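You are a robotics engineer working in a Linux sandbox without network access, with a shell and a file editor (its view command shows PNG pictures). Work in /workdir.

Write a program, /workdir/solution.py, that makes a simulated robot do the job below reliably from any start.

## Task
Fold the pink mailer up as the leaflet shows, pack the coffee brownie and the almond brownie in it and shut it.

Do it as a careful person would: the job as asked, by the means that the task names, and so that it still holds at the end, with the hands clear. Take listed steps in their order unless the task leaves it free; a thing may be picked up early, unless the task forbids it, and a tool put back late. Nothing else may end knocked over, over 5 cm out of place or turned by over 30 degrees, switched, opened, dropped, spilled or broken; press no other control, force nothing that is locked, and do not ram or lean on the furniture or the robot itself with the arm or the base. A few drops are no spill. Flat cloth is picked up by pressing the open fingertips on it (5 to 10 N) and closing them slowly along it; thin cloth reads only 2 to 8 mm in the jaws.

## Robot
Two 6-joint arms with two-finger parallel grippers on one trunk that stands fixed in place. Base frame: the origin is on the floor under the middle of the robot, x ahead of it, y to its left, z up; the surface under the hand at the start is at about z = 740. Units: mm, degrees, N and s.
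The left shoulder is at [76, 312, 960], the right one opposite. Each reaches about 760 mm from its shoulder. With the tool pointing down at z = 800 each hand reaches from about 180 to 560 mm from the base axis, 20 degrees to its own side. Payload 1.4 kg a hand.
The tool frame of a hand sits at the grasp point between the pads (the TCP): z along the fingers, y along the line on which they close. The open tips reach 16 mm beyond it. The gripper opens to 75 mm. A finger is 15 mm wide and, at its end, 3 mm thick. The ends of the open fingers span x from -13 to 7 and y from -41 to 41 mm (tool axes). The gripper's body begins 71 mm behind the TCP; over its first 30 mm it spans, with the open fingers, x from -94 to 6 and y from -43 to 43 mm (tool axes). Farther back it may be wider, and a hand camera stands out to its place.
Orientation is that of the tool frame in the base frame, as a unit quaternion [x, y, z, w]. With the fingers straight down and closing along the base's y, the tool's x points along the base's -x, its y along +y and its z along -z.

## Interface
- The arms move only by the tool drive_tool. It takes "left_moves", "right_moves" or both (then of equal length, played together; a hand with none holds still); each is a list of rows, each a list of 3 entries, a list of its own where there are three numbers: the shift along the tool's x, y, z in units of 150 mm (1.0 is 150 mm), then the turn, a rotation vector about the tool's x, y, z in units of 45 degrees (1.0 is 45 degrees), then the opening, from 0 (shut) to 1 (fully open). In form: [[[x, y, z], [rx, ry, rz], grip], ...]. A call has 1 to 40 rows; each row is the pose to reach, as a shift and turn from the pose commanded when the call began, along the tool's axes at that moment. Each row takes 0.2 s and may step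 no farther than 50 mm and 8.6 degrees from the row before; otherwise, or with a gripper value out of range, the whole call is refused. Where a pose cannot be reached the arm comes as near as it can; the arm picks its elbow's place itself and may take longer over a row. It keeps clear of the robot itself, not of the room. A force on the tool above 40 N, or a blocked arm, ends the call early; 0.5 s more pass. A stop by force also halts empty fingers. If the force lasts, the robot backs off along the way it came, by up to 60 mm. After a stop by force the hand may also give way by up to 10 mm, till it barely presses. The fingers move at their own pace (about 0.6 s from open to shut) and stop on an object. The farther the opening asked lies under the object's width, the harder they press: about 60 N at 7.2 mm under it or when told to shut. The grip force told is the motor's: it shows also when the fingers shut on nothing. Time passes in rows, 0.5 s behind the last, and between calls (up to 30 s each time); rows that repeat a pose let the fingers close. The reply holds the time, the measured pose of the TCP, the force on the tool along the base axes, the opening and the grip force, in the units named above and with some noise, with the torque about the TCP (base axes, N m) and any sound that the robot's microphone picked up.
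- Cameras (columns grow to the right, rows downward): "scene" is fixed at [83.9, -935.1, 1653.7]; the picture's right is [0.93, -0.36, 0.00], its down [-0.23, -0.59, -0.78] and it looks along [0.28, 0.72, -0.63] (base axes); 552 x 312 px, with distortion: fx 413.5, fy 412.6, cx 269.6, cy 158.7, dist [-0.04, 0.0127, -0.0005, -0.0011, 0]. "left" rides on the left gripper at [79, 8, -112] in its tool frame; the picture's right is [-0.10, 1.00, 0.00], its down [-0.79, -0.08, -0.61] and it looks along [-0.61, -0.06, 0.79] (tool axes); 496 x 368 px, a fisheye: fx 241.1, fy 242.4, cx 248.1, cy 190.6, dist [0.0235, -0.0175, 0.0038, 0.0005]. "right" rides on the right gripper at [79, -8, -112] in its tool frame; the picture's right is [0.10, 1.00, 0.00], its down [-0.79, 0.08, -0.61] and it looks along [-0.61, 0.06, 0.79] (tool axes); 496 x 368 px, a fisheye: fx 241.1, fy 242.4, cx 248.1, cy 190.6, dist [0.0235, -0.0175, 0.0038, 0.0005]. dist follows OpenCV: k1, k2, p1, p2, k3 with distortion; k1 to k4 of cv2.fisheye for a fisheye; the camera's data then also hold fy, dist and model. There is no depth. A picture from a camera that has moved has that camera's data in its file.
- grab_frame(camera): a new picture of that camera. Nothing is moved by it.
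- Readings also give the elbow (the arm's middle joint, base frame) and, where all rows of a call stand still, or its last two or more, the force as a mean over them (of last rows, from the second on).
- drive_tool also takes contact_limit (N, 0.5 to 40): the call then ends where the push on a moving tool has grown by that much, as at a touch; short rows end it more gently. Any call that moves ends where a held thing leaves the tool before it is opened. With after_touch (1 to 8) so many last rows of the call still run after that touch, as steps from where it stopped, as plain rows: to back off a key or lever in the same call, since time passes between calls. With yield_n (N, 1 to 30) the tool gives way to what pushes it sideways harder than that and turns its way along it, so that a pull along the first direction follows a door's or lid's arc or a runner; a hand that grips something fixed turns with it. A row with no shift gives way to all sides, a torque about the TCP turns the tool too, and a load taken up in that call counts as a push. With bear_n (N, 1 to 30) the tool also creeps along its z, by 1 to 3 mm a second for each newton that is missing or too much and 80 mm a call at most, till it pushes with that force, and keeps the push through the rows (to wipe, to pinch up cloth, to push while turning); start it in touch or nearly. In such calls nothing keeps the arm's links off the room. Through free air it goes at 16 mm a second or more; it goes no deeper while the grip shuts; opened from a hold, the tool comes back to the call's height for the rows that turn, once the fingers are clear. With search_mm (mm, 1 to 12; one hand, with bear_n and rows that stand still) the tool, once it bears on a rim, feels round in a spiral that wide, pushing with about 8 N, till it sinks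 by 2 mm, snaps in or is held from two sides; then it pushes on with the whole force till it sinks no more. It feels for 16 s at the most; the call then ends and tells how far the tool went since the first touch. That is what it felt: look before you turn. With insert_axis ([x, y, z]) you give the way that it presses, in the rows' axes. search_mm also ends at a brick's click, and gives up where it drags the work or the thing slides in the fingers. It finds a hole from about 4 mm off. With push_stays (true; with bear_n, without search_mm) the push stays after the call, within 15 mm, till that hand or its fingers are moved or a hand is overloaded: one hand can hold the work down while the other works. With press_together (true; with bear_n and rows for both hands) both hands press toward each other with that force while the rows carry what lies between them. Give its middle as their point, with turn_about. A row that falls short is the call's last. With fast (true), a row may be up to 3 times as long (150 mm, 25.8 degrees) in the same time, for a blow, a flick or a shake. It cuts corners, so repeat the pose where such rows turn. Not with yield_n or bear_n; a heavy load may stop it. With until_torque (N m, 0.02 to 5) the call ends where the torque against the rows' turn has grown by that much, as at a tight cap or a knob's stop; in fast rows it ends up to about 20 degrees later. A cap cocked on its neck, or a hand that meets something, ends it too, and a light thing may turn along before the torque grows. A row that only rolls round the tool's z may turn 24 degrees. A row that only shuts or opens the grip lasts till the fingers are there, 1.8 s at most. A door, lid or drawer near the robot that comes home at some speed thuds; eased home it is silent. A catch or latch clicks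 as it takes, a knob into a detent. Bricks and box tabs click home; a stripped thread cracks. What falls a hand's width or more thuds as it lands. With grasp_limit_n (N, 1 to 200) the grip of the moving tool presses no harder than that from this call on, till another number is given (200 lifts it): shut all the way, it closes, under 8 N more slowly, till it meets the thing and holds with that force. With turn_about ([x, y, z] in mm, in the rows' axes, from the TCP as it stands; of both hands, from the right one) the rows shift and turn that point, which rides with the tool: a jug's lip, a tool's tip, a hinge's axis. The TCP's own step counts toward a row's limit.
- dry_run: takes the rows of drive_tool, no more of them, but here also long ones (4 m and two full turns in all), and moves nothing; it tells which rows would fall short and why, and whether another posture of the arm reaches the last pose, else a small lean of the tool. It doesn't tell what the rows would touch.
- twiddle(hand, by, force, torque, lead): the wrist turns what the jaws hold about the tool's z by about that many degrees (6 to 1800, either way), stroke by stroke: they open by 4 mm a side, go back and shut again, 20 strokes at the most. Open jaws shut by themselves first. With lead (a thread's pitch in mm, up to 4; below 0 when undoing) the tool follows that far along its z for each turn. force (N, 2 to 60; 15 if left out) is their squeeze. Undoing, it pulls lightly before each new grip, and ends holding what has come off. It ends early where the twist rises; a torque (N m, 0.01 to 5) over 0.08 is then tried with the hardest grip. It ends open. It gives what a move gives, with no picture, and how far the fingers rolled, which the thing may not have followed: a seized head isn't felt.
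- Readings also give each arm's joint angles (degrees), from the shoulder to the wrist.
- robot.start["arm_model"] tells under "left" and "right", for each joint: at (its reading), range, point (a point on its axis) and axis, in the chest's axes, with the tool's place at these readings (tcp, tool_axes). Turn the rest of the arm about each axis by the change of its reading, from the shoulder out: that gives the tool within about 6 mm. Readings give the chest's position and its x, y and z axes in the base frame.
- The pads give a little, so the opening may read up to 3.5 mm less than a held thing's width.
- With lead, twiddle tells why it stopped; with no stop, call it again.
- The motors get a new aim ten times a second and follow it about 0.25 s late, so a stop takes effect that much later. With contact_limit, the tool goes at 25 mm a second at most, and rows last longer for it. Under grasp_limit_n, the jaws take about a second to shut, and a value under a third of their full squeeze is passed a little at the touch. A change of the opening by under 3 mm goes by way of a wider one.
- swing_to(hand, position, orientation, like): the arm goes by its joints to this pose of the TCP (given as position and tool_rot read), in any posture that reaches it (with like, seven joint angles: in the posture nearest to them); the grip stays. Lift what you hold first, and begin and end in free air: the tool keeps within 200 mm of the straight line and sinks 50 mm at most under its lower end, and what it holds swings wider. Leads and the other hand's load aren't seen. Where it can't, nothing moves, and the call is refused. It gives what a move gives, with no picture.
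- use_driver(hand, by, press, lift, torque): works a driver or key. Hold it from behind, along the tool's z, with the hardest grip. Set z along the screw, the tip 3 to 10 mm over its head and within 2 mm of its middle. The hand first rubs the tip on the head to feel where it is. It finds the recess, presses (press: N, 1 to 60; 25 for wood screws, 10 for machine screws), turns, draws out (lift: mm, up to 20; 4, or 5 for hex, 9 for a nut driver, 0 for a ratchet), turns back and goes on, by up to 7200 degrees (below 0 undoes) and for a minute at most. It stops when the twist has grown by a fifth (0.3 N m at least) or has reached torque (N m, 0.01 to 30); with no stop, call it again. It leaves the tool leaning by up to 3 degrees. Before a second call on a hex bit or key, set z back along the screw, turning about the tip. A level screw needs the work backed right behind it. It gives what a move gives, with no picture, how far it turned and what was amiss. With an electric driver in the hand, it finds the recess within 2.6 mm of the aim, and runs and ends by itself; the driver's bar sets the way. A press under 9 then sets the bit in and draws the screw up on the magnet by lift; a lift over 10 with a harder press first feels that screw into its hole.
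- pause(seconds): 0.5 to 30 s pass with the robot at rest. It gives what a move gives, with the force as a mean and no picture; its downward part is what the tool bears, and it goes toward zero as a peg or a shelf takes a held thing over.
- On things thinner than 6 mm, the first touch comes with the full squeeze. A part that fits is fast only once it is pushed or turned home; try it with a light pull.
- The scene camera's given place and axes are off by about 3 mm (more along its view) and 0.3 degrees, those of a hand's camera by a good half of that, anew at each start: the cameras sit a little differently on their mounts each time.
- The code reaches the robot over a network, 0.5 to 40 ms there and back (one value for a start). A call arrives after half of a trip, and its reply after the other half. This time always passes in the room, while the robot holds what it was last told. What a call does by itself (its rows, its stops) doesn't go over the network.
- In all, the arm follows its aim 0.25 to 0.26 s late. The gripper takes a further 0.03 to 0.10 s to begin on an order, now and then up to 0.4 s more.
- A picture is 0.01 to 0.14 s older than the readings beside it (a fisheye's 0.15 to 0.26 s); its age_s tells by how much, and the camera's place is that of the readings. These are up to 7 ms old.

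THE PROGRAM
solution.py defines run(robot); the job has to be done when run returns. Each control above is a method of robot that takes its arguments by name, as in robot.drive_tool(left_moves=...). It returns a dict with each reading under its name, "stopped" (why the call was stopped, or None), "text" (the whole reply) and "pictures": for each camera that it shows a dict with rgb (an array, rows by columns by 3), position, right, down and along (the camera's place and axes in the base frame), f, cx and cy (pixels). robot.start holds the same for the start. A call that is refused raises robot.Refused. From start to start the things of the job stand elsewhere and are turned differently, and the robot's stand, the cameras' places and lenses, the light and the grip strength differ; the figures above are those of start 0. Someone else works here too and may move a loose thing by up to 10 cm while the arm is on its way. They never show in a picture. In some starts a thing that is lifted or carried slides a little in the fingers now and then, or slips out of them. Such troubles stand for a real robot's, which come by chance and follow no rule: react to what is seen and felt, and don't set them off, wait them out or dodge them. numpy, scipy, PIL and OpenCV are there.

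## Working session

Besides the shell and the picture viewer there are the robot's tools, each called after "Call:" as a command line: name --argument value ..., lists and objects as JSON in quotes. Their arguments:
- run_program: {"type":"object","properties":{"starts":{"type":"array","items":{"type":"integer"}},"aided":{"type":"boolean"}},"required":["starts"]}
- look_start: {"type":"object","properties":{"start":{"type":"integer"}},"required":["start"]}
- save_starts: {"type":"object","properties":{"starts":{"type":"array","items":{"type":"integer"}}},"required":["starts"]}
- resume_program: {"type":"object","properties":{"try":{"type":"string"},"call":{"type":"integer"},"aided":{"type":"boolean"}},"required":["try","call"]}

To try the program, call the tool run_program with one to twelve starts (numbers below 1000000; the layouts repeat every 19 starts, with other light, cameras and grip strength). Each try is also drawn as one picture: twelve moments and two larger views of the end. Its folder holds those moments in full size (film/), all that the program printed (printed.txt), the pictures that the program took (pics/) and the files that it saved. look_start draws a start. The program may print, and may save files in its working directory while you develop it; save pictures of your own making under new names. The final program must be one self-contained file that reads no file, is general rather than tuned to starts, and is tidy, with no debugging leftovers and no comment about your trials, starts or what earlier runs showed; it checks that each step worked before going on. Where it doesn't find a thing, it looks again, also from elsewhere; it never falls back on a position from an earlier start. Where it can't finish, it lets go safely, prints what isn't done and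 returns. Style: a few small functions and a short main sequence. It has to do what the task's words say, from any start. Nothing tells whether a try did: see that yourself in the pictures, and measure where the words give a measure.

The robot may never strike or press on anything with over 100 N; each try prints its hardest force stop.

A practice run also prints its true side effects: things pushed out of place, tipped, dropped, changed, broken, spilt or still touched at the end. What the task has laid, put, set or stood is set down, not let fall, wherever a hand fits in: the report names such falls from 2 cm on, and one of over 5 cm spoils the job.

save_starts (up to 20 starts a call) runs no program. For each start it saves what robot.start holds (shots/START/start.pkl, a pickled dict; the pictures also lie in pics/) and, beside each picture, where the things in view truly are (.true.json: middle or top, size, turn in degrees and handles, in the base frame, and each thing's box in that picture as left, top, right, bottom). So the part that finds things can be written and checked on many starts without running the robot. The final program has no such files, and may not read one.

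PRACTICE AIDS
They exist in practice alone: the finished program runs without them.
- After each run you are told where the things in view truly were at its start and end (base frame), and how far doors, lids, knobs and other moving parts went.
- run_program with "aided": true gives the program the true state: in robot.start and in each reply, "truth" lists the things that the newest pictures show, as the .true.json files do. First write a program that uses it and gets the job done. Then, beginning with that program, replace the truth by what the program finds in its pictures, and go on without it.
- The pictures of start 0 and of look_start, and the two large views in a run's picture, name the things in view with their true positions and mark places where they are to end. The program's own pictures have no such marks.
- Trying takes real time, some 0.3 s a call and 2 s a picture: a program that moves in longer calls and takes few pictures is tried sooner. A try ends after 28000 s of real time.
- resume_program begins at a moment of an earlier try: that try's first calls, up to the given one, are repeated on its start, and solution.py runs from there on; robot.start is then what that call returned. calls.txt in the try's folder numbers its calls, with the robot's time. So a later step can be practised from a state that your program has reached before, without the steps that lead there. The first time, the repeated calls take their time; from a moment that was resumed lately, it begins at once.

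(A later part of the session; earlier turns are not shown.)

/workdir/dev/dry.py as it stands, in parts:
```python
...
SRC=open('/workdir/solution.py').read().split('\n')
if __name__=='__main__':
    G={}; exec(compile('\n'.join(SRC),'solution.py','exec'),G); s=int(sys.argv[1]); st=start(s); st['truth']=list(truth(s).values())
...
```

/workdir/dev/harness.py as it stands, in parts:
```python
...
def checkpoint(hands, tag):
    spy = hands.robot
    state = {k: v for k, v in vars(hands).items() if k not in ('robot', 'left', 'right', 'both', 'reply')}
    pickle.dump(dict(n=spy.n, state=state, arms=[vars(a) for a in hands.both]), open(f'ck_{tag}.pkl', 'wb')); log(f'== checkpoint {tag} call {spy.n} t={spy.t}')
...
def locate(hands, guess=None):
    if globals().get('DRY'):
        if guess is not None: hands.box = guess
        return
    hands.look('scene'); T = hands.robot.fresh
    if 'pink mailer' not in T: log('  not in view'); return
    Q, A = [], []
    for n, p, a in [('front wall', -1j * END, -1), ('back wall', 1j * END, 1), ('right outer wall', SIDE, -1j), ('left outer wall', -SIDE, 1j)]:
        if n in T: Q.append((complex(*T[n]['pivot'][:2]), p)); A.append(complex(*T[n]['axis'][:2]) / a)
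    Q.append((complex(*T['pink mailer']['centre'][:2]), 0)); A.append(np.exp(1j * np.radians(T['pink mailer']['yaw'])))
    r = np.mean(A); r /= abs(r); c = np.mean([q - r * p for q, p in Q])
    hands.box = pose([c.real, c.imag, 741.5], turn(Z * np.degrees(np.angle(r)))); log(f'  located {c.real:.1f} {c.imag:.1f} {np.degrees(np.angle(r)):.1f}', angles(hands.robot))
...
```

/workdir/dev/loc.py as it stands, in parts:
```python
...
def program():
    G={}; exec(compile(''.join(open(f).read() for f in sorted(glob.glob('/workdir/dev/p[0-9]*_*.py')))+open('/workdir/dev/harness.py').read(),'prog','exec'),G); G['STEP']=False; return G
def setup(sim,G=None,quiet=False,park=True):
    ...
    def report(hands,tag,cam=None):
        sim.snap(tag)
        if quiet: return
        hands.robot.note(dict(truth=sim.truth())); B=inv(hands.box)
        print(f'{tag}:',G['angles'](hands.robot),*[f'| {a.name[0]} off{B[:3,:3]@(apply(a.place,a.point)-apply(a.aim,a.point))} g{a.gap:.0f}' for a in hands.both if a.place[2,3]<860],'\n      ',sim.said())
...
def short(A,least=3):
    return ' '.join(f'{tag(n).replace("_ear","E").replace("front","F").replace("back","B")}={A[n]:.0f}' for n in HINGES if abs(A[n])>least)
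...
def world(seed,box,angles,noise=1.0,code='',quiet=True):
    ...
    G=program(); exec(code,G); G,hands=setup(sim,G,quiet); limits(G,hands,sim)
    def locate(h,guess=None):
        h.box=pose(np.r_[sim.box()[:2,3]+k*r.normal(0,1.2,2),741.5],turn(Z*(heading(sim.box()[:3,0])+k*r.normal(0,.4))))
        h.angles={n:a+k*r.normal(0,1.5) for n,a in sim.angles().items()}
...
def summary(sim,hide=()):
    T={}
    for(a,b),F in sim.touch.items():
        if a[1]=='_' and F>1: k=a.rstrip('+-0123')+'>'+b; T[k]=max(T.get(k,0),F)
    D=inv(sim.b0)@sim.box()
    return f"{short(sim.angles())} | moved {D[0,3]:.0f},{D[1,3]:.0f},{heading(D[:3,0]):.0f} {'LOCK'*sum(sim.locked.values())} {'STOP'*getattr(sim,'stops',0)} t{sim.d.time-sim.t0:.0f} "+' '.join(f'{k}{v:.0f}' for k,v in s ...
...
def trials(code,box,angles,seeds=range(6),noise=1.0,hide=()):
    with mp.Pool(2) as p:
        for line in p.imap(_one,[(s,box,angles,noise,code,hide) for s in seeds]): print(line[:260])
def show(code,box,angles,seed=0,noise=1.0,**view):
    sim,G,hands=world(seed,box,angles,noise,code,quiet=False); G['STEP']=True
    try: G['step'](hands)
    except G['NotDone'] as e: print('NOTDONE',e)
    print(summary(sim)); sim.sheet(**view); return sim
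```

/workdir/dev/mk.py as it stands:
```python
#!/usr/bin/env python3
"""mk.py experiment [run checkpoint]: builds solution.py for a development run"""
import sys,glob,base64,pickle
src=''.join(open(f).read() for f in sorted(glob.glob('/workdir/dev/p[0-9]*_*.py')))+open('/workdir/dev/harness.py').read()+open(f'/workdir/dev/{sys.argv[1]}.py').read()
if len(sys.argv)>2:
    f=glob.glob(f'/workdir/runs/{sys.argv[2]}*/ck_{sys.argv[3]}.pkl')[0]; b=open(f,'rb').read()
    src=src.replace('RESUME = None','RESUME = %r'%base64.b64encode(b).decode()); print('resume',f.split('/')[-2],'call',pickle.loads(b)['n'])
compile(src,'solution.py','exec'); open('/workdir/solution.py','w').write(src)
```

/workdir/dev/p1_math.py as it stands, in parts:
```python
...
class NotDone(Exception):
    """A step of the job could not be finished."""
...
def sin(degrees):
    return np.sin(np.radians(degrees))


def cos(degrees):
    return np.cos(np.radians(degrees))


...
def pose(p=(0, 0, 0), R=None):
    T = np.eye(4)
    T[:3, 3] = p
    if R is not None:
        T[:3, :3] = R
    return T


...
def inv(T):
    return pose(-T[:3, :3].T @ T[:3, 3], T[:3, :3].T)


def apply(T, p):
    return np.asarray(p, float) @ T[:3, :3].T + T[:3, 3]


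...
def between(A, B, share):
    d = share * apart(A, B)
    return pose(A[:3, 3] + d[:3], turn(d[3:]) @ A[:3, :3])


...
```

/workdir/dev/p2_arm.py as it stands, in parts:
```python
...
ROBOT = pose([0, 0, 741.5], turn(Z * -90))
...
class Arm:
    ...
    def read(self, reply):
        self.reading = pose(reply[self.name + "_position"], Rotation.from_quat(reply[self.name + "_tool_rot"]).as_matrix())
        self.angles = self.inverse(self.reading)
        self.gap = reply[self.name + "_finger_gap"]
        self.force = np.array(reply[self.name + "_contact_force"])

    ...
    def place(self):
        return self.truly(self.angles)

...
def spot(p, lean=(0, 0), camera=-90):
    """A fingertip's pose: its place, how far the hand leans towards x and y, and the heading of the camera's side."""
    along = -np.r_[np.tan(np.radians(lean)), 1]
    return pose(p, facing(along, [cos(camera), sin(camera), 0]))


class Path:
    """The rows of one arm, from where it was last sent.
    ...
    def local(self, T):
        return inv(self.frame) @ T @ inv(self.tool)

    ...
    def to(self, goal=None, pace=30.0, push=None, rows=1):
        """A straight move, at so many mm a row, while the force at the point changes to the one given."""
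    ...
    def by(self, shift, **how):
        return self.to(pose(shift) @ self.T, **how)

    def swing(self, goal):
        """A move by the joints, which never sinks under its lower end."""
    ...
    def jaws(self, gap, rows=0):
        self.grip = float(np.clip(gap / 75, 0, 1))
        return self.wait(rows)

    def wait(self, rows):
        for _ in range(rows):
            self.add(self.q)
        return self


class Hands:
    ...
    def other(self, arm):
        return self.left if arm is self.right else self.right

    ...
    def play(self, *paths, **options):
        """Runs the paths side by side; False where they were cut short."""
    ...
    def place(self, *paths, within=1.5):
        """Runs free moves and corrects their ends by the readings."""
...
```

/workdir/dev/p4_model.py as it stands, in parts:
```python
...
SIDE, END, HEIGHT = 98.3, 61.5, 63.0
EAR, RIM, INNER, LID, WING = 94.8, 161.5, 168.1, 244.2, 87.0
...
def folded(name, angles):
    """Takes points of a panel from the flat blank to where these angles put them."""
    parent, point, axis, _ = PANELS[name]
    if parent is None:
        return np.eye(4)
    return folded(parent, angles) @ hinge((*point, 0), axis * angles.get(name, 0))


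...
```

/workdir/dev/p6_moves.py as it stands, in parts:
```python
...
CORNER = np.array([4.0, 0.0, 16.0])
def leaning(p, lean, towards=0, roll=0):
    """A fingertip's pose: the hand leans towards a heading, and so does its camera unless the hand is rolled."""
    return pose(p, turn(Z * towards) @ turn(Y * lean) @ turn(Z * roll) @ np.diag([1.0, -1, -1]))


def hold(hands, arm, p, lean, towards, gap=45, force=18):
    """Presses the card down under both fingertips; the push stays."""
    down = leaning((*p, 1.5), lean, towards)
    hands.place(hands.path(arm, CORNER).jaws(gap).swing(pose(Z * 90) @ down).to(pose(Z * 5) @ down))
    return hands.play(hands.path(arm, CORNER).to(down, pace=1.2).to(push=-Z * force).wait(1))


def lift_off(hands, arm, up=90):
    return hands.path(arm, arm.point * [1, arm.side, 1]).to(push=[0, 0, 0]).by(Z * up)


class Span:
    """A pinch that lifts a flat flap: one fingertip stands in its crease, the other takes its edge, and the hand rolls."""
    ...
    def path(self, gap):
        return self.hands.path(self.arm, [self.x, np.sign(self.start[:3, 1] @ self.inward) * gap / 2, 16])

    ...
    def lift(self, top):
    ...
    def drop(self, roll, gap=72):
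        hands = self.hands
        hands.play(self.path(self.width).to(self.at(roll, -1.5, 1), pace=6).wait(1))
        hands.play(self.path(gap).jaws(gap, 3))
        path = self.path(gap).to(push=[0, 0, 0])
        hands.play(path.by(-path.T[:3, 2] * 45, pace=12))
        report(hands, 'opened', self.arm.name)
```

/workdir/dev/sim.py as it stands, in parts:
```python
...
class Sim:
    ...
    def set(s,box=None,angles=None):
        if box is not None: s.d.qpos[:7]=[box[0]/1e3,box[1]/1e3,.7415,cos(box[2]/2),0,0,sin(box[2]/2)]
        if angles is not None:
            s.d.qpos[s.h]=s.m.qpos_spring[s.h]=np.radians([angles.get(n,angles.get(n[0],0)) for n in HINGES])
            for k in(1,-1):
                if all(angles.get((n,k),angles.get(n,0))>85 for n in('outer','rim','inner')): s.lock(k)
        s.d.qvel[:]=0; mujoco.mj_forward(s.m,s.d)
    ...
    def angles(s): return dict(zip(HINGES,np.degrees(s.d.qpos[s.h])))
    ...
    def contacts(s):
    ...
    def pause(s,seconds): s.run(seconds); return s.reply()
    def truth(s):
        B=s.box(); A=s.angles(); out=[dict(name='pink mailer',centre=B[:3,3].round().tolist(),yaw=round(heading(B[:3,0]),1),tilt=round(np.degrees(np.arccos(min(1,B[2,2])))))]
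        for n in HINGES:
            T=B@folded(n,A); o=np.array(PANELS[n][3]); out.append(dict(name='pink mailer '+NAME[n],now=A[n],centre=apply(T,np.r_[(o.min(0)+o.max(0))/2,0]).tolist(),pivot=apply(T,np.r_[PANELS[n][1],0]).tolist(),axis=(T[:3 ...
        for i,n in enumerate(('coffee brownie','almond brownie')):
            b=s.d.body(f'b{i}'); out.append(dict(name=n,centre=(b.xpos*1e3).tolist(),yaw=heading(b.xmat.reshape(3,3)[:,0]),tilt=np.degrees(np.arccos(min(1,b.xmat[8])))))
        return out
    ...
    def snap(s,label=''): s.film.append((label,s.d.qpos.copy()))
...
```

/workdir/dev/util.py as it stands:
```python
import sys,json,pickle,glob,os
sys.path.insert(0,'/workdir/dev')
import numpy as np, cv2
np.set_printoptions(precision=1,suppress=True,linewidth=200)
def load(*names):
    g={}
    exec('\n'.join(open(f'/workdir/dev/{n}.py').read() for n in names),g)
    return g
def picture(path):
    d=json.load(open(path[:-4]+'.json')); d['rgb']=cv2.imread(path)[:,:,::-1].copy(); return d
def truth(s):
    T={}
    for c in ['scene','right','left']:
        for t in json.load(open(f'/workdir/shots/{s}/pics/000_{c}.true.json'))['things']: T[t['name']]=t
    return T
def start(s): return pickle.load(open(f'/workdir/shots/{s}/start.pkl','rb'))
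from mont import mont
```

View /workdir/v/m.png

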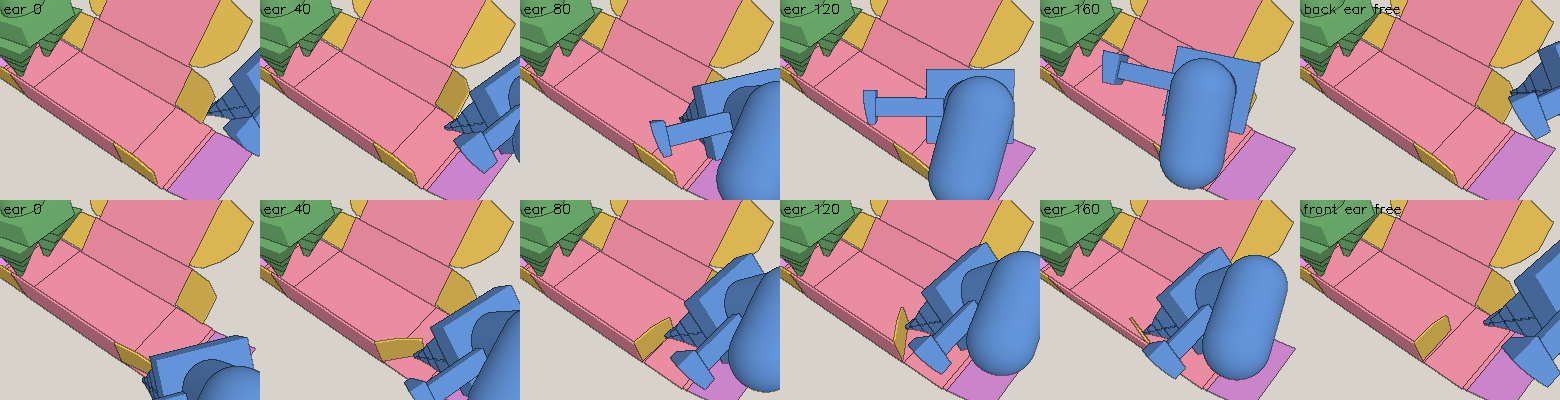

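```bash
cd /workdir && cat >> dev/loc.py <<'E'
def trace(sim,every=2,least=0.3,skip=()):
    """prints contacts as they change"""
    run=sim.run; st=dict(n=0,last=None)
    def traced(seconds,*a,**k):
        r=run(seconds,*a,**k); st['n']+=1; C={k:v for k,v in sim.contacts()[0].items() if v[0]>least and not any(k[0].startswith(x) for x in skip)}; keys=frozenset((a.rstrip('0123'),b) for a,b in C)
        if keys!=st['last'] or(keys and st['n']%every==0): print(f'  t{sim.d.time-sim.t0:.1f}',short(sim.angles()),'|',' '.join(f"{a}>{b}:{F:.1f}@{p[0]:.0f},{p[1]:.0f},{p[2]:.0f}" for(a,b),(F,p) in C.items()))
        st['last']=keys; return r
    sim.run=traced
E
cat > /tmp/e2.py <<'E'
import sys; sys.path.insert(0,'/workdir/dev'); sys.path.insert(0,'/tmp')
from e1 import *
sim,G,hands=world(0,(440,0,-90),A,code=code); trace(sim,5,skip=('l_',))
G['hold'](hands,hands.left,(140,-12),15,0,55); G['fold_ear'](hands,hands.right,1)
E
cd /tmp; cp e1.py ear1.py; sed -i 's/from e1/from ear1/' e2.py; python3 e2.py | cut -c1-200 | head -30
```

```text
  t0.2 F=76 B=77 Rinner=16 Linner=16 | 
  t11.2 F=76 B=70 RBE=-12 Rinner=16 Linner=16 | r_finger+0>Rback_ear:7.1@152,89,39
  t12.0 F=76 B=54 RBE=11 Rinner=16 Linner=16 | 
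  t12.4 F=76 B=52 RBE=14 Rinner=16 Linner=16 | r_finger+1>Rback_ear:0.4@150,81,45
  t12.8 F=76 B=53 RBE=14 Rinner=16 Linner=16 | 
  t13.0 F=76 B=53 RBE=14 Rinner=16 Linner=16 | r_finger+1>Rback_ear:0.3@150,80,45
  t13.2 F=76 B=54 RBE=13 Rinner=16 Linner=16 | 
  t13.6 F=76 B=53 RBE=13 Rinner=16 Linner=16 | r_finger+1>Rback_ear:0.4@150,80,45
  t14.2 F=76 B=53 RBE=26 Rinner=16 Linner=16 | 
  t14.4 F=76 B=53 RBE=31 Rinner=16 Linner=16 | r_finger+0>Rback_ear:0.5@146,48,30
  t14.6 F=76 B=53 RBE=39 Rinner=16 Linner=16 | 
  t14.8 F=76 B=49 lid=-3 RBE=41 Rinner=16 Linner=16 | r_finger+0>Rback_ear:0.6@140,36,27
  t15.2 F=76 B=49 RBE=20 Rinner=16 Linner=16 | 
```

```bash
cd /workdir && cat > /tmp/s1.py <<'E'
import sys; sys.path.insert(0,'/workdir/dev')
from loc import *
code='''
V=-22
def roll_side(hands, arm):
    def at(u, z, lean): return leaning([u, V, z], lean, -8, -90)
    def go(gap, u, z, lean, push=(0, 0), pace=10):
        path = hands.path(arm, [-2, -gap / 2 * SG, 16]).jaws(gap).to(at(u, z, lean), push=[push[0], 0, push[1]], pace=pace)
        hands.play(path.wait(1)); report(hands, f'{gap} {u} {z} {lean}', 'scene')
    hands.place(hands.path(arm, [-2, 0, 16]).jaws(0).swing(at(260, 70, 60)).to(at(250, 6, 60), pace=15))
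    hold(hands, hands.other(arm), (40, -5), 33, 0, 45)
    for key in KEYS: go(*key)
def step(hands):
    roll_side(hands, hands.right)
SG=-1
KEYS=[(0,215,6,60),(0,190,28,68,(-.5,1)),(0,160,40,72,(-1,1.5)),(0,135,43,75,(-1.5,1.5)),(0,115,42,75,(-2.5,1)),(0,101,38,75,(-3.5,0)),
(70,101,38,75,(-3.5,0)),(70,101,38,60,(-4,0)),(68,101,38,45,(-4,0)),(60,101,38,30,(-3,-1)),(52,101,38,15,(-2,-2)),(40,101,36,0,(0,-2)),(25,101,30,0,(0,-2)),(0,101,30,0,(0,-2))]
'''
A={'back':79,'inner':16,'front':76,'front ear':84,'back ear':84}
if __name__=='__main__':
    show(code,(440,0,-90),A,span=400,size=(260,200),cols=5,eye=(150,-600,330),at=(80,0,60))
E
time python3 /tmp/s1.py | cut -c1-330 | sed 's/l_finger.0>floor[^ ]*//g; s/Lbe=.. Lfe=.. Liw=..//'
```

```text
0 215 6 60: B=78 F=76  Lid=-1 Rbe=84 Rfe=84 Riw=17 Row=1 Rwt=1 box[440.0, -0.0, 741.0] -90.0 tilt 0 | l off[-0.3  0.2 -0. ] g45 | r off[-0.7 -0.6 -0.5] g-1 
        
0 190 28 68: B=78 F=76  Lid=-1 Rbe=84 Rfe=84 Riw=21 Row=14 Rwt=5 box[440.0, -0.0, 741.0] -90.0 tilt 0 | l off[-0.2  0.2 -0. ] g45 | r off[-1.2 -0.4  3.1] g-1 
         r_finger+0>Rinner:0.5@187,-28,33
0 160 40 72: B=78 F=76  Lid=-1 Rbe=84 Rfe=84 Riw=18 Row=38 Rwt=4 box[440.0, -0.0, 741.0] -90.0 tilt 0 | l off[-0.2  0.2 -0. ] g45 | r off[-1.6 -1.3  6.2] g-1 
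         r_finger+0>Rinner:1.1@157,-29,48
0 135 43 75: B=78 F=76  Lid=-1 Rbe=84 Rfe=84 Riw=16 Row=62 Rwt=2 box[440.0, 0.0, 741.0] -90.0 tilt 0 | l off[-0.2  0.2 -0. ] g45 | r off[-1.2 -2.2 15.7] g-1 
         r_finger+0>Rrim:2.8@133,-30,61
0 115 42 75: B=77 F=76  Lid=-1 Rbe=86 Rfe=86 Riw=16 Row=79 box[440.0, 0.0, 741.0] -90.0 tilt 0 | l off[-0.2  0.2 -0. ] g45 | r off[-2.8 -2.6 12.4] g-1 
         r_finger+0>Router:2.1@111,-31,57
0 101 38 75: B=77 F=76  Lid=-1 Rbe=94 Rfe=94 Riw=16 Row=91 box[440.0, 0.0, 741.0] -90.0 tilt 0 | l off[-0.2  0.2 -0. ] g45 | r off[-1.3 -3.1  9.2] g-1 
         Rfront_ear>Router:0.9@95,-61,63 Rback_ear>Router:1.1@95,61,63 r_finger+0>Router:5.3@99,-31,49
70 101 38 75: B=78 F=76  Lid=-1 Rbe=87 Rfe=86 Riw=23 Row=79 Rwt=10 box[440.0, 1.0, 741.0] -90.3 tilt 0 | l off[-1.5 -0.1 -0. ] g45 | r off[ 1.9 -2.7 49. ] g69 
       r_finger-3>table:20.6@208,22,-1   r_finger+0>Rinner:1.1@104,-30,86
70 101 38 60: B=78 F=76  Lid=-1 Rbe=85 Rfe=86 Riw=44 Row=75 Rwt=55 box[440.0, 1.0, 741.0] -90.3 tilt 0 | l off[-1.5 -0.1 -0. ] g45 | r off[-11.4  -0.7  31.3] g70 
         Rfront_ear>Rinner:3.4@98,-44,66 r_finger+0>Rinner:5.6@90,-28,70
68 101 38 45: B=77 F=77  Lid=-1 Rbe=87 Rfe=97 Riw=44 Row=81 Rwt=55 box[440.0, 1.0, 741.0] -90.3 tilt 0 | l off[-1.4 -0.1 -0. ] g45 | r off[-18.1  -0.4  30.7] g68 
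         Rfront_ear>Rinner:3.1@93,-43,66 r_finger+0>Rinner:5.4@85,-16,69
60 101 38 30: B=77 F=78  Lid=-1 Rbe=88 Rfe=104 Riw=45 Row=85 Rwt=54 box[440.0, 1.0, 741.0] -90.3 tilt 0 | l off[-1.4 -0.  -0. ] g45 | r off[-23.4   0.2  29.7] g60 
         Rfront_ear>Rinner:5.6@87,-43,65 r_finger+0>Rinner:7.1@80,-15,68
52 101 38 15: B=78 F=79  Lid=-1 Rbe=88 Rfe=107 Riw=46 Row=86 Rwt=54 box[440.0, 1.0, 741.0] -90.3 tilt 0 | l off[-1.4 -0.  -0. ] g45 | r off[-26.1   1.   28.5] g52 
         Rfront_ear>Rinner:8.6@84,-42,64 r_finger+0>Rinner:9.3@77,-15,67
40 101 36 0: B=78 F=80  Lid=-1 Rbe=88 Rfe=100 Riw=52 Row=84 Rwt=52 box[440.0, 1.0, 741.0] -90.2 tilt 0 | l off[-1.4 -0.  -0. ] g45 | r off[-23.4   1.8  30.1] g40 
         Rfront_ear>Rinner:10.1@87,-40,64 Rback_ear>Router:1.1@98,5,16 Rback_ear>Rinner:3.7@95,41,65 r_finger+0>Rinner:11.6@80,-14,66
25 101 30 0: B=78 F=81  Lid=-1 Rbe=88 Rfe=97 Riw=61 Row=84 Rwt=46 box[440.0, 1.0, 741.0] -90.2 tilt 0 | l off[-1.4 -0.  -0. ] g45 | r off[-20.4   1.7  35.5] g26 
         Rfront_ear>Rinner:9.6@89,-39,64 Rback_ear>Router:0.6@99,5,16 Rback_ear>Rinner:6.5@95,41,65 r_finger-0>Rrim:4.8@106,-29,64 r_finger+0>Rinner:13.8@82,-14,66
0 101 30 0: B=79 F=80  Lid=-1 Rbe=89 Rfe=89 Riw=108 Row=89 Rwt=28 box[440.0, 1.0, 741.0] -90.3 tilt 0 | l off[-1.3 -0.  -0. ] g45 | r off[-7.2 -0.4 35.8] g9 
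         Rfront_ear>Rrim:5.0@97,-40,65 Rfront_ear>Rinner:6.0@94,-40,65 Rback_ear>Router:0.6@97,5,15 Rback_ear>Rrim:11.6@97,40,65 Rback_ear>Rinner:15.5@94,40,65 r_finger-0>Rrim:53.6@99,-28,66 r_finger+0>Rinner:54.2@91,-16,66
F=80 B=79 RFE=89 RBE=89 Router=89 Rrim=28 Rinner=108 LFE=84 LBE=84 Linner=16 | moved -1,-0,-0   t33  | l_finger>floor:21 r_finger>Rinner:66 r_finger>Rrim:60 r_finger>Router:6 r_finger>table:34
real	0m3.576s
user	0m3.692s
sys	0m0.079s
```

View /workdir/v/m.png

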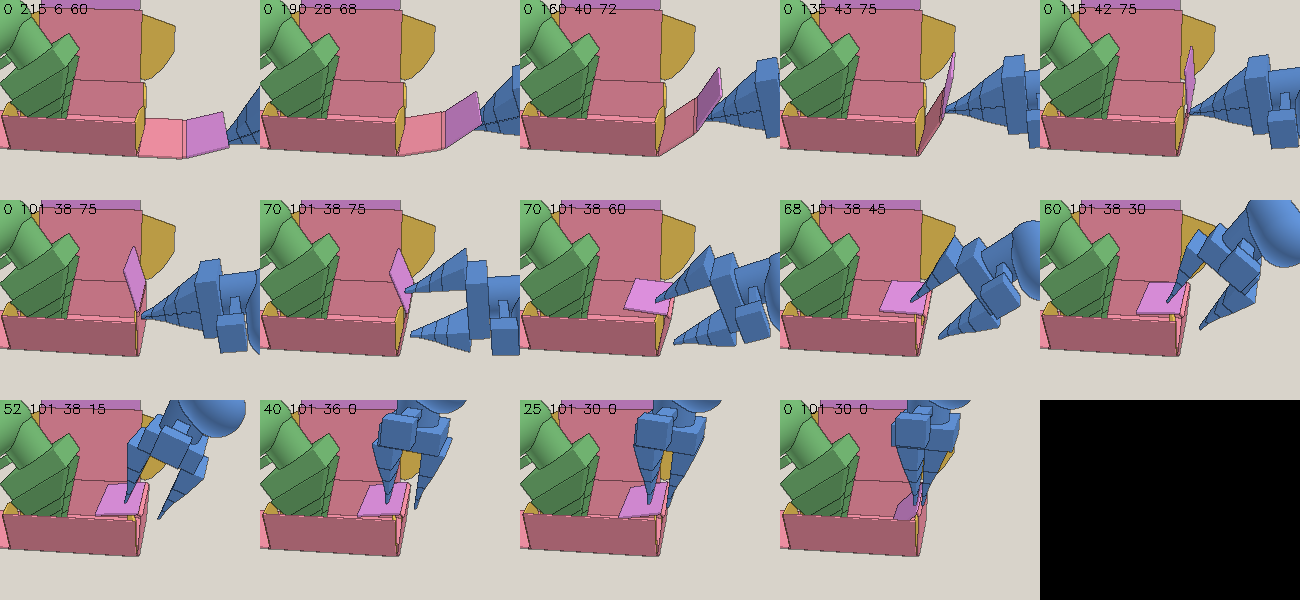

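```bash
cd /workdir && sed -i 's/^SG=-1/SG=1/' /tmp/s1.py && python3 /tmp/s1.py | cut -c1-330 | sed 's/l_finger.0>floor[^ ]*//g; s/Lbe=.. Lfe=.. Liw=..//; s/box.*g45//' | tail -19
```

```text
0 101 38 75: B=77 F=76  Lid=-1 Rbe=94 Rfe=94 Riw=16 Row=91  | r off[-1.3 -3.1  9.2] g-1 
         Rfront_ear>Router:0.9@95,-61,63 Rback_ear>Router:1.1@95,61,63 r_finger+0>Router:5.3@99,-31,49
70 101 38 75: B=78 F=76  Lid=-1 Rbe=89 Rfe=89 Riw=22 Row=90 Rwt=9  | r off[-2.2 -3.9 -4.7] g70 
         r_finger-0>Router:2.2@100,-31,33 r_finger+0>Rinner:0.4@81,-28,101
70 101 38 60: B=78 F=76  Lid=-1 Rbe=92 Rfe=92 Riw=29 Row=91 Rwt=19  | r off[-3.1 -3.3 -0.4] g70 
         Rfront_ear>Rrim:0.4@95,-43,66 Rback_ear>Rrim:0.4@95,42,65 r_finger-0>Router:1.9@99,-30,38 r_finger+0>Rinner:0.8@65,-26,99
68 101 38 45: B=77 F=76  Lid=-1 Rbe=95 Rfe=96 Riw=34 Row=92 Rwt=31  | r off[-3.7 -3.3  0.9] g68 
         Rfront_ear>Rrim:0.6@93,-43,66 Rback_ear>Router:0.5@95,61,63 Rback_ear>Rrim:0.3@93,42,66 r_finger-0>Router:2.4@99,-30,39 r_finger+0>Rinner:1.1@52,-24,88
60 101 38 30: B=78 F=77  Lid=-1 Rbe=98 Rfe=98 Riw=42 Row=92 Rwt=43  | r off[-4.  -3.1  2.6] g60 
         Rfront_ear>Rrim:0.9@92,-42,66 Rback_ear>Rrim:0.9@92,42,65 r_finger-0>Router:2.0@98,-30,41 r_finger+0>Rinner:1.6@49,-12,71
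52 101 38 15: B=78 F=78  Lid=-1 Rbe=97 Rfe=97 Riw=59 Row=92 Rwt=48  | r off[-3.7 -2.9  3.2] g52 
         Rfront_ear>Rrim:2.2@92,-41,65 Rfront_ear>Rinner:4.9@89,-42,65 Rback_ear>Rrim:1.0@92,41,65 Rback_ear>Rinner:0.4@89,41,65 r_finger-0>Router:1.5@99,-30,41 r_finger+0>Rinner:2.5@51,-12,55
40 101 36 0: B=79 F=79  Lid=-1 Rbe=90 Rfe=90 Riw=83 Row=89 Rwt=45  | r off[-1.6 -2.   9.5] g40 
         Rfront_ear>Rrim:7.1@96,-40,65 Rfront_ear>Rinner:8.9@93,-40,65 Rback_ear>Rrim:6.7@96,40,65 Rback_ear>Rinner:8.4@93,40,65 r_finger-1>Router:2.6@101,-29,63 r_finger+0>Rinner:4.5@63,-12,46
25 101 30 0: B=80 F=80  Lid=-1 Rbe=89 Rfe=89 Riw=104 Row=89 Rwt=38  | r off[-2.9 -1.6 15.4] g27 
         Rfront_ear>Router:0.5@97,-5,14 Rfront_ear>Rrim:22.5@97,-39,64 Rfront_ear>Rinner:24.7@94,-39,64 Rback_ear>Router:0.4@97,5,14 Rback_ear>Rrim:23.3@97,39,64 Rback_ear>Rinner:25.3@94,39,64 r_finger-0>Router:9.0@101,-29,54 r_finger-1>Router:4.6@101,-29,63 r_finger+0>
0 101 30 0: B=82 F=82  Rbe=89 Rfe=89 Riw=115 Row=90 Rwt=43  | r off[-11.4  -0.7  15.3] g17 
         Rfront_ear>Router:6.1@97,-4,12 Rfront_ear>Rrim:151.7@97,-37,64 Rfront_ear>Rinner:137.5@94,-37,64 Rback_ear>Router:7.1@97,4,12 Rback_ear>Rrim:164.8@97,37,64 Rback_ear>Rinner:150.3@94,37,64 r_finger-0>Router:59.1@100,-28,45 r_finger+0>Rinner:55.7@84,-15,46
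F=82 B=82 RFE=89 RBE=89 Router=90 Rrim=43 Rinner=115 LFE=84 LBE=84 Linner=16 | moved -2,-0,-0   t33  | l_finger>floor:17 r_finger>Rinner:56 r_finger>Rrim:4 r_finger>Router:59
```

View /workdir/v/m.png

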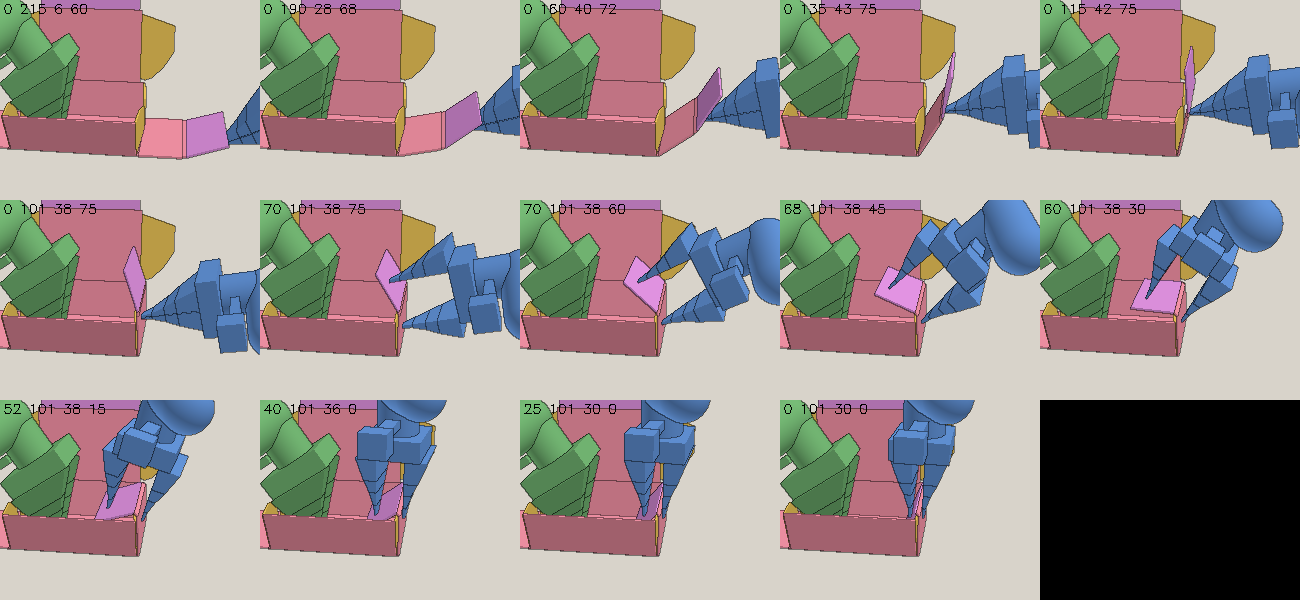

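```bash
cd /workdir && python3 - <<'E'
s=open('dev/p6_moves.py').read()
a=s.index('def hold('); b=s.index('def lift_off')
s=s[:a]+'''def hold(hands, arm, p, lean, towards, gap=45, force=18):
    """Presses the card down under both fingertips; the push stays."""
    down = leaning((*p, 1.5), lean, towards)
    above = pose(-down[:3, 2] * 40 + Z * 70) @ down
    hands.place(hands.path(arm, CORNER).jaws(gap).swing(above).to(pose(Z * 25) @ down).to(pose(Z * 8) @ down, pace=9))
    hands.play(hands.path(arm, CORNER).to(down, pace=1.5).to(push=-Z * force).wait(1))


'''+s[b:]
open('dev/p6_moves.py','w').write(s)
h=open('dev/harness.py').read()
h=h.replace("    Q, A = [], []\n    for n, p, a in","    hands.angles = {n: hands.robot.truth.get(LONG[n], {}).get('now', 0) for n in LONG}\n    Q, A = [], []\n    for n, p, a in")
h=h.replace("def locate(","LONG = {'front': 'front wall', 'back': 'back wall', 'lid': 'lid', 'tuck': 'tuck flap', **{(k, s): w + ' ' + n for s, w in ((1, 'right'), (-1, 'left')) for k, n in {'front ear': 'front ear', 'back ear': 'back ear', 'wing': 'lid wing', 'outer': 'outer wall', 'rim': 'wall top', 'inner': 'inner wall'}.items()}}\ndef locate(")
open('dev/harness.py','w').write(h)
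E
cat > dev/p7_fold.py <<'E'
# ---------------------------------------------------------------- folding

def spring(angle, rest, stiffness):
    """The torque that a crease takes at this angle when it last came to rest at that one."""
    return stiffness * np.clip(angle - rest, 0, 0.44 * angle + 6)


def table(x, *rows):
    """Interpolates rows of numbers by their first column."""
    first, *others = np.transpose(rows)
    return [np.interp(x, first, column) for column in others]


def park(hands, *arms):
    hands.play(*[Path(arm).swing(leaning([300, 380, 170], 15)) for arm in arms])


def loosen_side(hands, arm):
    span = Span(hands, arm, (INNER, -5), -X, -90, 62, 15)
    span.lift(45)
    span.drop(22)


def loosen_back(hands, arm):
    span = Span(hands, arm, (118, 63), -Y, 0, 58)
    span.lift(58)
    span.drop(22, 64)


def loosen_front(hands, arm):
    span = Span(hands, arm, (60, -END), Y, 0, 60, 22)
    span.lift(41)
    span.drop(22)


def push_back(hands, arm, top, holder):
    """Sweeps the back wall up to this angle from the side."""
    def at(angle):
        r, u, lean = table(angle, (4, 80, 100, 60), (8, 75, 90, 62), (20, 68, 86, 70), (32, 60, 82, 75), (60, 50, 78, 76),
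                           (100, 52, 74, 72), (120, 54, 72, 60), (140, 54, 70, 52))
        return leaning([u, END + r * cos(angle), r * sin(angle)], lean, -5, -90)

    def add(path, angle, rest, more=0):
        force = more + (spring(angle, rest, 4.4) + 30 * cos(angle) * (angle > rest)) / 55
        path.to(at(angle), push=(Z * cos(angle) - Y * sin(angle)) * force, pace=8)

    rest = hands.angles["back"]
    first = max(4, rest - 16)
    entry = pose(X * 90) @ at(first)
    hands.place(hands.path(arm, CORNER).jaws(0).swing(pose([20, 0, 70]) @ entry).to(entry, pace=15))
    hold(hands, hands.other(arm), *holder)
    path = hands.path(arm, CORNER).to(at(first), pace=12)
    for angle in np.linspace(first, top, 12):
        add(path, angle, rest + 5)
    add(path, top, rest + 5, 5 * (top > 120))
    hands.play(path.wait(3))
    report(hands, 'back top', 'scene')
    if STEP == 'creep': hands.robot.pause(seconds=20); report(hands, 'back top later', 'scene')
    path, rest = hands.path(arm, CORNER), 0.56 * top - 3
    for angle in np.linspace(top, rest - 18, 7):
        add(path, angle, rest)
    hands.play(path.to(push=[0, 0, 0]).by(X * 110, pace=15).by([20, 0, 70]))
    hands.play(lift_off(hands, hands.other(arm), 60))
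    report(hands, 'back free', 'scene')


def start_back(hands, arm):
    push_back(hands, arm, 88, ((15, -28), 25, -5, 52))


def finish_back(hands, arm):
    push_back(hands, arm, 140, ((0, -100), 35, -15, 30))


def drag(hands, goal, points):
    """Slides the mailer to this pose under two fingertips."""
    def at(arm, share, p):
        return leaning(apply(inv(hands.box) @ between(hands.box, goal, share), [*p, 1.5]) * [arm.side, 1, 1], 14, 0, -90)

    both = list(zip(hands.both, points))
    hands.place(*[hands.path(arm).jaws(0).swing(pose([20, 0, 90]) @ at(arm, 0, p)).to(pose(Z * 25) @ at(arm, 0, p))
                  .to(pose(Z * 8) @ at(arm, 0, p), pace=9) for arm, p in both], within=3)
    hands.play(*[hands.path(arm).to(at(arm, 0, p), pace=1.5).to(push=-Z * 6).wait(1) for arm, p in both])
    paths = [hands.path(arm) for arm in hands.both]
    n = int(max(np.linalg.norm(at(arm, 1, p) - at(arm, 0, p)) for arm, p in both) / 8) + 2
    for path, (arm, p) in zip(paths, both):
        for i in range(1, n + 1):
            step = (at(arm, i / n, p) - path.T)[:3, 3]
            path.to(at(arm, i / n, p), push=3 * step / (np.linalg.norm(step) + 0.5) - Z * 6)
    hands.play(*[path.wait(2) for path in paths])
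    report(hands, 'dragged', 'scene')
    paths = [hands.path(arm) for arm in hands.both]
    hands.play(*[path.by((path.T - path.local(path.arm.place))[:3, 3] * [1, 1, 0], pace=5).wait(2) for path in paths])
    report(hands, 'corrected', 'scene')
    paths = [hands.path(arm) for arm in hands.both]
    hands.play(*[path.to(path.local(path.arm.place), push=-Z * 6).to(push=[0, 0, 0]).by([20, 0, 90]) for path in paths])


def push_front(hands, arm):
    """Gets the near finger's pad under the front wall's edge and sweeps the wall up."""
    def at(angle):
        r, tilt, lean = table(angle, (0, 58, 20, 12), (16, 52, 22, 12), (30, 48, 24, 12), (50, 46, 24, 17), (70, 46, 18, 22),
                              (90, 46, 10, 27), (115, 48, 8, 32), (140, 50, 8, 32))
        return spot([68, -END - r * cos(angle), r * sin(angle)], (lean, -tilt), 0)

    def add(path, angle, rest, more=0):
        path.to(at(angle), push=(Z * cos(angle) + Y * sin(angle)) * (more + spring(angle, rest, 4.4) / 55), pace=8)

    tip, entry = [4, 20, 16], pose(-Y * 16) @ at(4)
    hands.place(hands.path(arm, tip).jaws(40).swing(pose([0, 30, 100]) @ entry).to(pose(Z * 40) @ entry).to(entry, pace=12))
    hold(hands, hands.other(arm), (12, 28), 40, 0, 24)
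    path = hands.path(arm, tip)
    for angle in np.linspace(4, 140, 12):
        add(path, angle, hands.angles["front"])
    add(path, 140, hands.angles["front"], 5)
    hands.play(path.wait(3))
    report(hands, 'front top', 'scene')
    path = hands.path(arm, tip)
    for angle in np.linspace(140, 66, 6):
        add(path, angle, 76)
    hands.play(path.by(Z * 40, pace=15).by([60, 0, 50]))
    hands.play(lift_off(hands, hands.other(arm), 80))
    report(hands, 'front free', 'scene')


def fold_ear(hands, arm, wall):
    """Bends the ear of the front or back wall well past square."""
    end, ear = 1 if wall == "back" else -1, (wall + " ear", 1)

    def add(path, angle, rest):
        panel = folded(ear, {wall: hands.angles[wall], ear: angle})
        yaw, = table(angle, (0, -35), (60, -5), (160, 0)) if end < 0 else table(angle, (30, -3), (90, -40), (160, -68))
        return path.to(leaning(apply(panel, [EAR + 44, end * (END + 20), -5]), 42, yaw, -90),
                       push=panel[:3, 2] * spring(angle, rest, 1.44) / 46, pace=10)

    first = add(hands.path(arm), -32, 0).T
    hands.place(hands.path(arm).jaws(0).swing(pose([70, 0, 60]) @ first).to(pose([45, 0, 10]) @ first), within=3)
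    path = hands.path(arm).to(first, pace=12)
    for angle in range(-20, 161, 20):
        add(path, angle, 0)
    hands.play(path.wait(2))
    report(hands, wall + ' ear top', 'scene')
    path = hands.path(arm)
    for angle in range(140, 59, -20):
        add(path, angle, 82)
    hands.play(path.by([60, 0, 30], pace=20))
    report(hands, wall + ' ear free', 'scene')


def fold_ears(hands, arm):
    hold(hands, hands.other(arm), (140, -12), 15, 0, 55)
    fold_ear(hands, arm, "back")
    fold_ear(hands, arm, "front")
    hands.play(lift_off(hands, hands.other(arm), 90))


def roll_side(hands, arm):
    """Scoops a side's outer wall up with the lower finger and rolls its inner wall over with the upper one."""
    def go(gap, u, z, lean, push=(0, 0), **how):
        path = hands.path(arm, [-2, gap / 2, 16]).jaws(gap).to(leaning([u, -16, z], lean, -8, -90), push=[push[0], 0, push[1]], pace=10)
        hands.play(path.wait(1), **how)
        if gap or u < 110: report(hands, f'{gap} {u} {z} {lean}', 'scene')

    hands.place(hands.path(arm, [-2, 0, 16]).jaws(0).swing(leaning([270, -16, 80], 60, -8, -90)).to(leaning([250, -16, 6], 60, -8, -90), pace=15))
    hold(hands, hands.other(arm), (40, -5), 33, 0, 45)
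    for key in [(0, 215, 6, 60), (0, 190, 28, 68, (-.3, .7)), (0, 160, 38, 72, (-.6, .8)), (0, 135, 38, 75, (-1.2, .7)), (0, 115, 38, 75, (-2.3, .4)), (0, 101, 36, 75, (-3.2, 0)),
                (70, 101, 38, 75, (-3.2, 0)), (70, 101, 38, 60, (-3.2, 0)), (68, 101, 38, 45, (-3.2, 0)), (60, 101, 38, 30, (-3, -1)), (52, 101, 38, 15, (-2, -2)), (40, 101, 36, 0, (0, -2))]:
        go(*key)
    checkpoint(hands, 'rolled' + arm.name)
    for key in [(25, 101, 30, 0, (0, -4)), (15, 101, 25, 0, (0, -8)), (0, 101, 20, 0, (0, -12))]:
        go(*key, grasp_limit_n=12)
    go(0, 101, 20, 0, (0, -20), grasp_limit_n=40)
    hands.play(hands.path(arm).jaws(30, 3).to(push=[0, 0, 0]).by(Z * 70, pace=15))
    hands.play(lift_off(hands, hands.other(arm), 90))
    report(hands, 'side free', 'scene')
E
cat > dev/e14.py <<'E'
STEP = 'creep'
def need(ok):
    if not ok: raise NotDone('step failed')
def experiment(hands):
    L, R = hands.both; locate(hands)
    finish_back(hands, R); locate(hands); need(hands.angles['back'] > 62)
    park(hands, L, R)
    checkpoint(hands, 'back')
    drag(hands, pose([440, 0, 0]) @ ROBOT, [(-130, -10), (130, -10)]); park(hands, L); locate(hands)
    if 'sim' in globals(): sim.set(angles={**sim.angles(), 'front': 15})
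    else: loosen_front(hands, R)
    locate(hands); need(hands.angles['front'] > 10)
    checkpoint(hands, 'front0')
    push_front(hands, R); locate(hands); need(hands.angles['front'] > 62)
    checkpoint(hands, 'front')
    fold_ears(hands, R); locate(hands); need(min(hands.angles['front ear', 1], hands.angles['back ear', 1]) > 70)
    checkpoint(hands, 'earsR')
    fold_ears(hands, L); locate(hands); need(min(hands.angles['front ear', -1], hands.angles['back ear', -1]) > 70)
    checkpoint(hands, 'ears')
    roll_side(hands, R); locate(hands)
    checkpoint(hands, 'sideR')
E
cat > /tmp/a1.py <<'E'
import sys; sys.path.insert(0,'/workdir/dev')
from loc import *
code=open('/workdir/dev/e14.py').read().replace("'creep'","0")+'\nstep=experiment'
trials(code,(401,-13,-90),{'back':40,'inner':16},range(4),hide=('l_finger>floor','r_finger>floor','l_finger>front','r_finger>back','r_finger>front','l_finger>Louter','r_finger>Router'))
E
time python3 /tmp/a1.py
```

```text
0: F=72 B=23 lid=-9 RFE=85 RBE=77 Router=57 Rrim=20 Rinner=22 LFE=81 LBE=79 Linner=15 | moved -13,27,3  STOP t192 limit1 trunk32 | r_finger>Rwing:1 r_finger>Rback_ear:4 l_body>tuck:1 r_finger>Rfront_ear:3 l_finger>table:6 l_finger>Lback_ear:4 l_finger>Lfront_e
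1: F=72 B=20 lid=-11 RFE=85 RBE=78 Router=50 Rrim=7 Rinner=20 LFE=84 LBE=82 Linner=14 | moved -90,48,-8  STOP t197 limit0 | r_finger>Rwing:1 r_finger>Rback_ear:3 r_finger>Rfront_ear:3 l_finger>table:16 l_finger>Lback_ear:2 l_finger>Lfront_ear:3 r_finger>Rinner
2: NOTDONE step failed F=72 B=39 lid=-8 RFE=85 RBE=77 Rinner=13 LFE=25 LBE=49 Linner=17 | moved 17,86,-24  STOP t148 limit-7 | r_finger>Rwing:1 r_finger>Rback_ear:5 r_finger>Rfront_ear:9 l_finger>table:36 l_finger>Lback_ear:15 l_finger>Lfront_ear:11
3: F=72 B=23 lid=-9 RFE=84 RBE=77 Router=77 Rrim=39 Rinner=38 LFE=79 LBE=79 Linner=13 | moved 14,25,4   t196 limit-7 trunk31 | r_finger>Rwing:1 r_finger>Rback_ear:4 r_finger>Rfront_ear:3 l_finger>table:8 l_finger>Lback_ear:5 l_finger>Lfront_ear:3 r_finger>Rinn
real	0m40.366s
user	1m17.232s
sys	0m0.151s
```

```bash
cd /workdir && cat > /tmp/a2.py <<'E'
import sys; sys.path.insert(0,'/workdir/dev')
from loc import *
code=open('/workdir/dev/e14.py').read().replace("'creep'","0")+'\nstep=experiment'
sim,G,hands=world(0,(401,-13,-90),{'back':40,'inner':16},code=code)
def report(h,t,c=None):
    print(f'{t}: t{sim.d.time-sim.t0:.0f}',summary(sim)[:250]); sim.touch={}; sim.worst.update(limit=99,told=999,trunk=999); sim.snap(t)
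    if t.startswith('0 101'): raise SystemExit
G['report']=report; G['step'](hands)
E
time python3 /tmp/a2.py
```

```text
back top: t22 B=139 lid=-19 Rinner=16 Linner=16 | moved -1,-2,-0   t22  | l_finger>front:26 r_finger>Rwing:1 r_finger>Rback_ear:4 r_finger>back:11
back free: t30 B=69 lid=-6 Rinner=16 Linner=16 | moved -1,-2,-0   t30 limit1 | l_finger>front:11 r_finger>back:11 l_body>tuck:1 r_finger>Rback_ear:2
dragged: t44 B=69 lid=-6 Rinner=16 Linner=16 | moved -8,23,0   t44  | r_finger>Router:25 l_finger>Louter:22
corrected: t45 B=69 lid=-6 Rinner=16 Linner=16 | moved -8,23,0   t45  | r_finger>Router:6 l_finger>Louter:6
front top: t69 F=140 B=66 lid=-8 RFE=-4 Rinner=15 LFE=-4 Linner=15 | moved -8,24,0   t69  | r_finger>Router:5 l_finger>Louter:5 l_finger>floor:35 r_finger>front:10
front free: t75 F=72 B=66 lid=-8 Rinner=15 Linner=15 | moved -8,25,0   t75  | l_finger>floor:13 r_finger>front:10
back ear top: t94 F=72 B=34 lid=-10 RBE=144 Rinner=15 Linner=15 | moved -8,25,0   t94  | l_finger>Louter:12 r_finger>Rback_ear:2
back ear free: t97 F=72 B=39 lid=-9 RBE=77 Rinner=15 Linner=15 | moved -8,25,0   t97  | r_finger>Rback_ear:2 l_finger>Louter:12
front ear top: t106 F=66 B=39 lid=-9 RFE=162 RBE=77 Rinner=15 Linner=15 | moved -8,25,0   t106 trunk35 | l_finger>Louter:13 r_finger>Rfront_ear:3
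front ear free: t109 F=72 B=39 lid=-9 RFE=85 RBE=77 Rinner=15 Linner=15 | moved -8,25,0   t109  | r_finger>Rfront_ear:3 l_finger>Louter:13
back ear top: t133 F=73 B=19 lid=-10 RFE=93 RBE=77 Rinner=15 LBE=147 Linner=15 | moved -8,25,0   t133  | l_finger>Louter:13 r_finger>Rfront_ear:1 r_finger>Router:12 l_finger>table:6 l_finger>Lback_ear:4 r_finger>Rback_ear:1
back ear free: t137 F=73 B=22 lid=-10 RFE=93 RBE=77 Rinner=15 LBE=79 Linner=15 | moved -8,25,0   t137  | l_finger>Lback_ear:2 r_finger>Router:12
front ear top: t145 F=69 B=22 lid=-10 RFE=94 RBE=77 Rinner=15 LFE=160 LBE=79 Linner=15 | moved -8,25,0   t145 trunk32 | r_finger>Router:12 l_finger>Lfront_ear:3
front ear free: t148 F=71 B=22 lid=-10 RFE=94 RBE=77 Rinner=15 LFE=84 LBE=79 Linner=15 | moved -8,25,0   t148  | l_finger>Lfront_ear:3 r_finger>Router:13
0 101 36 75: t177 F=62 B=23 lid=-10 RFE=133 RBE=115 Router=113 Rinner=16 LFE=73 LBE=79 Linner=15 | moved 13,21,5   t177  | r_finger>Router:12 l_finger>Lfront_ear:1 l_finger>floor:13 r_finger>Rinner:1 r_finger>Rrim:7
real	0m19.846s
user	0m19.954s
sys	0m0.060s
```

```bash
cd /workdir && cat > dev/e15.py <<'E'
STEP = 'creep'
def experiment(hands):
    L, R = hands.both; locate(hands)
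    finish_back(hands, R); locate(hands)
    park(hands, L, R)
    checkpoint(hands, 'back')
    if hands.angles['back'] < 60: return
    hold(hands, L, (140, -12), 15, 0, 55)
    at = lambda a: leaning([55, END + 50 * cos(a) - 2 * sin(a), 50 * sin(a)], 35, -70, 0)
    hands.place(hands.path(R, [-8, 0, 16]).jaws(0).swing(pose([30, -40, 90]) @ at(100)).to(at(100), pace=12))
    for a in (68, 58, 48, 38, 26):
        hands.play(hands.path(R, [-8, 0, 16]).to(at(a), pace=6, push=(Y * sin(a) - Z * cos(a)) * 1.0).wait(2)); report(hands, f'pushed {a}', 'scene')
        if a == 48: hands.robot.pause(seconds=8); report(hands, 'later', 'scene')
        hands.play(hands.path(R, [-8, 0, 16]).to(at(100), pace=8, push=[0, 0, 0]).wait(2)); report(hands, 'free', 'scene')
    hands.play(hands.path(R).by([30, -40, 90]), lift_off(hands, L)); park(hands, L, R); locate(hands)
    globals()['STEP'] = 0
    finish_back(hands, R); locate(hands)
    park(hands, L, R)
    checkpoint(hands, 'back2')
E
python3 dev/mk.py e15 020 drag; python3 dev/dry.py 17 2>&1 | tail -5
```

```text
resume 020_start17 call 107
    ~~~~~~~~~^^^^^^^^^^^^^^^^^^^^^^^^^^^^^^^^^^^^^^^^^^^
  File "solution.py", line 658, in push_back
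    rest = hands.angles["back"]
           ^^^^^^^^^^^^
AttributeError: 'Hands' object has no attribute 'angles'
```

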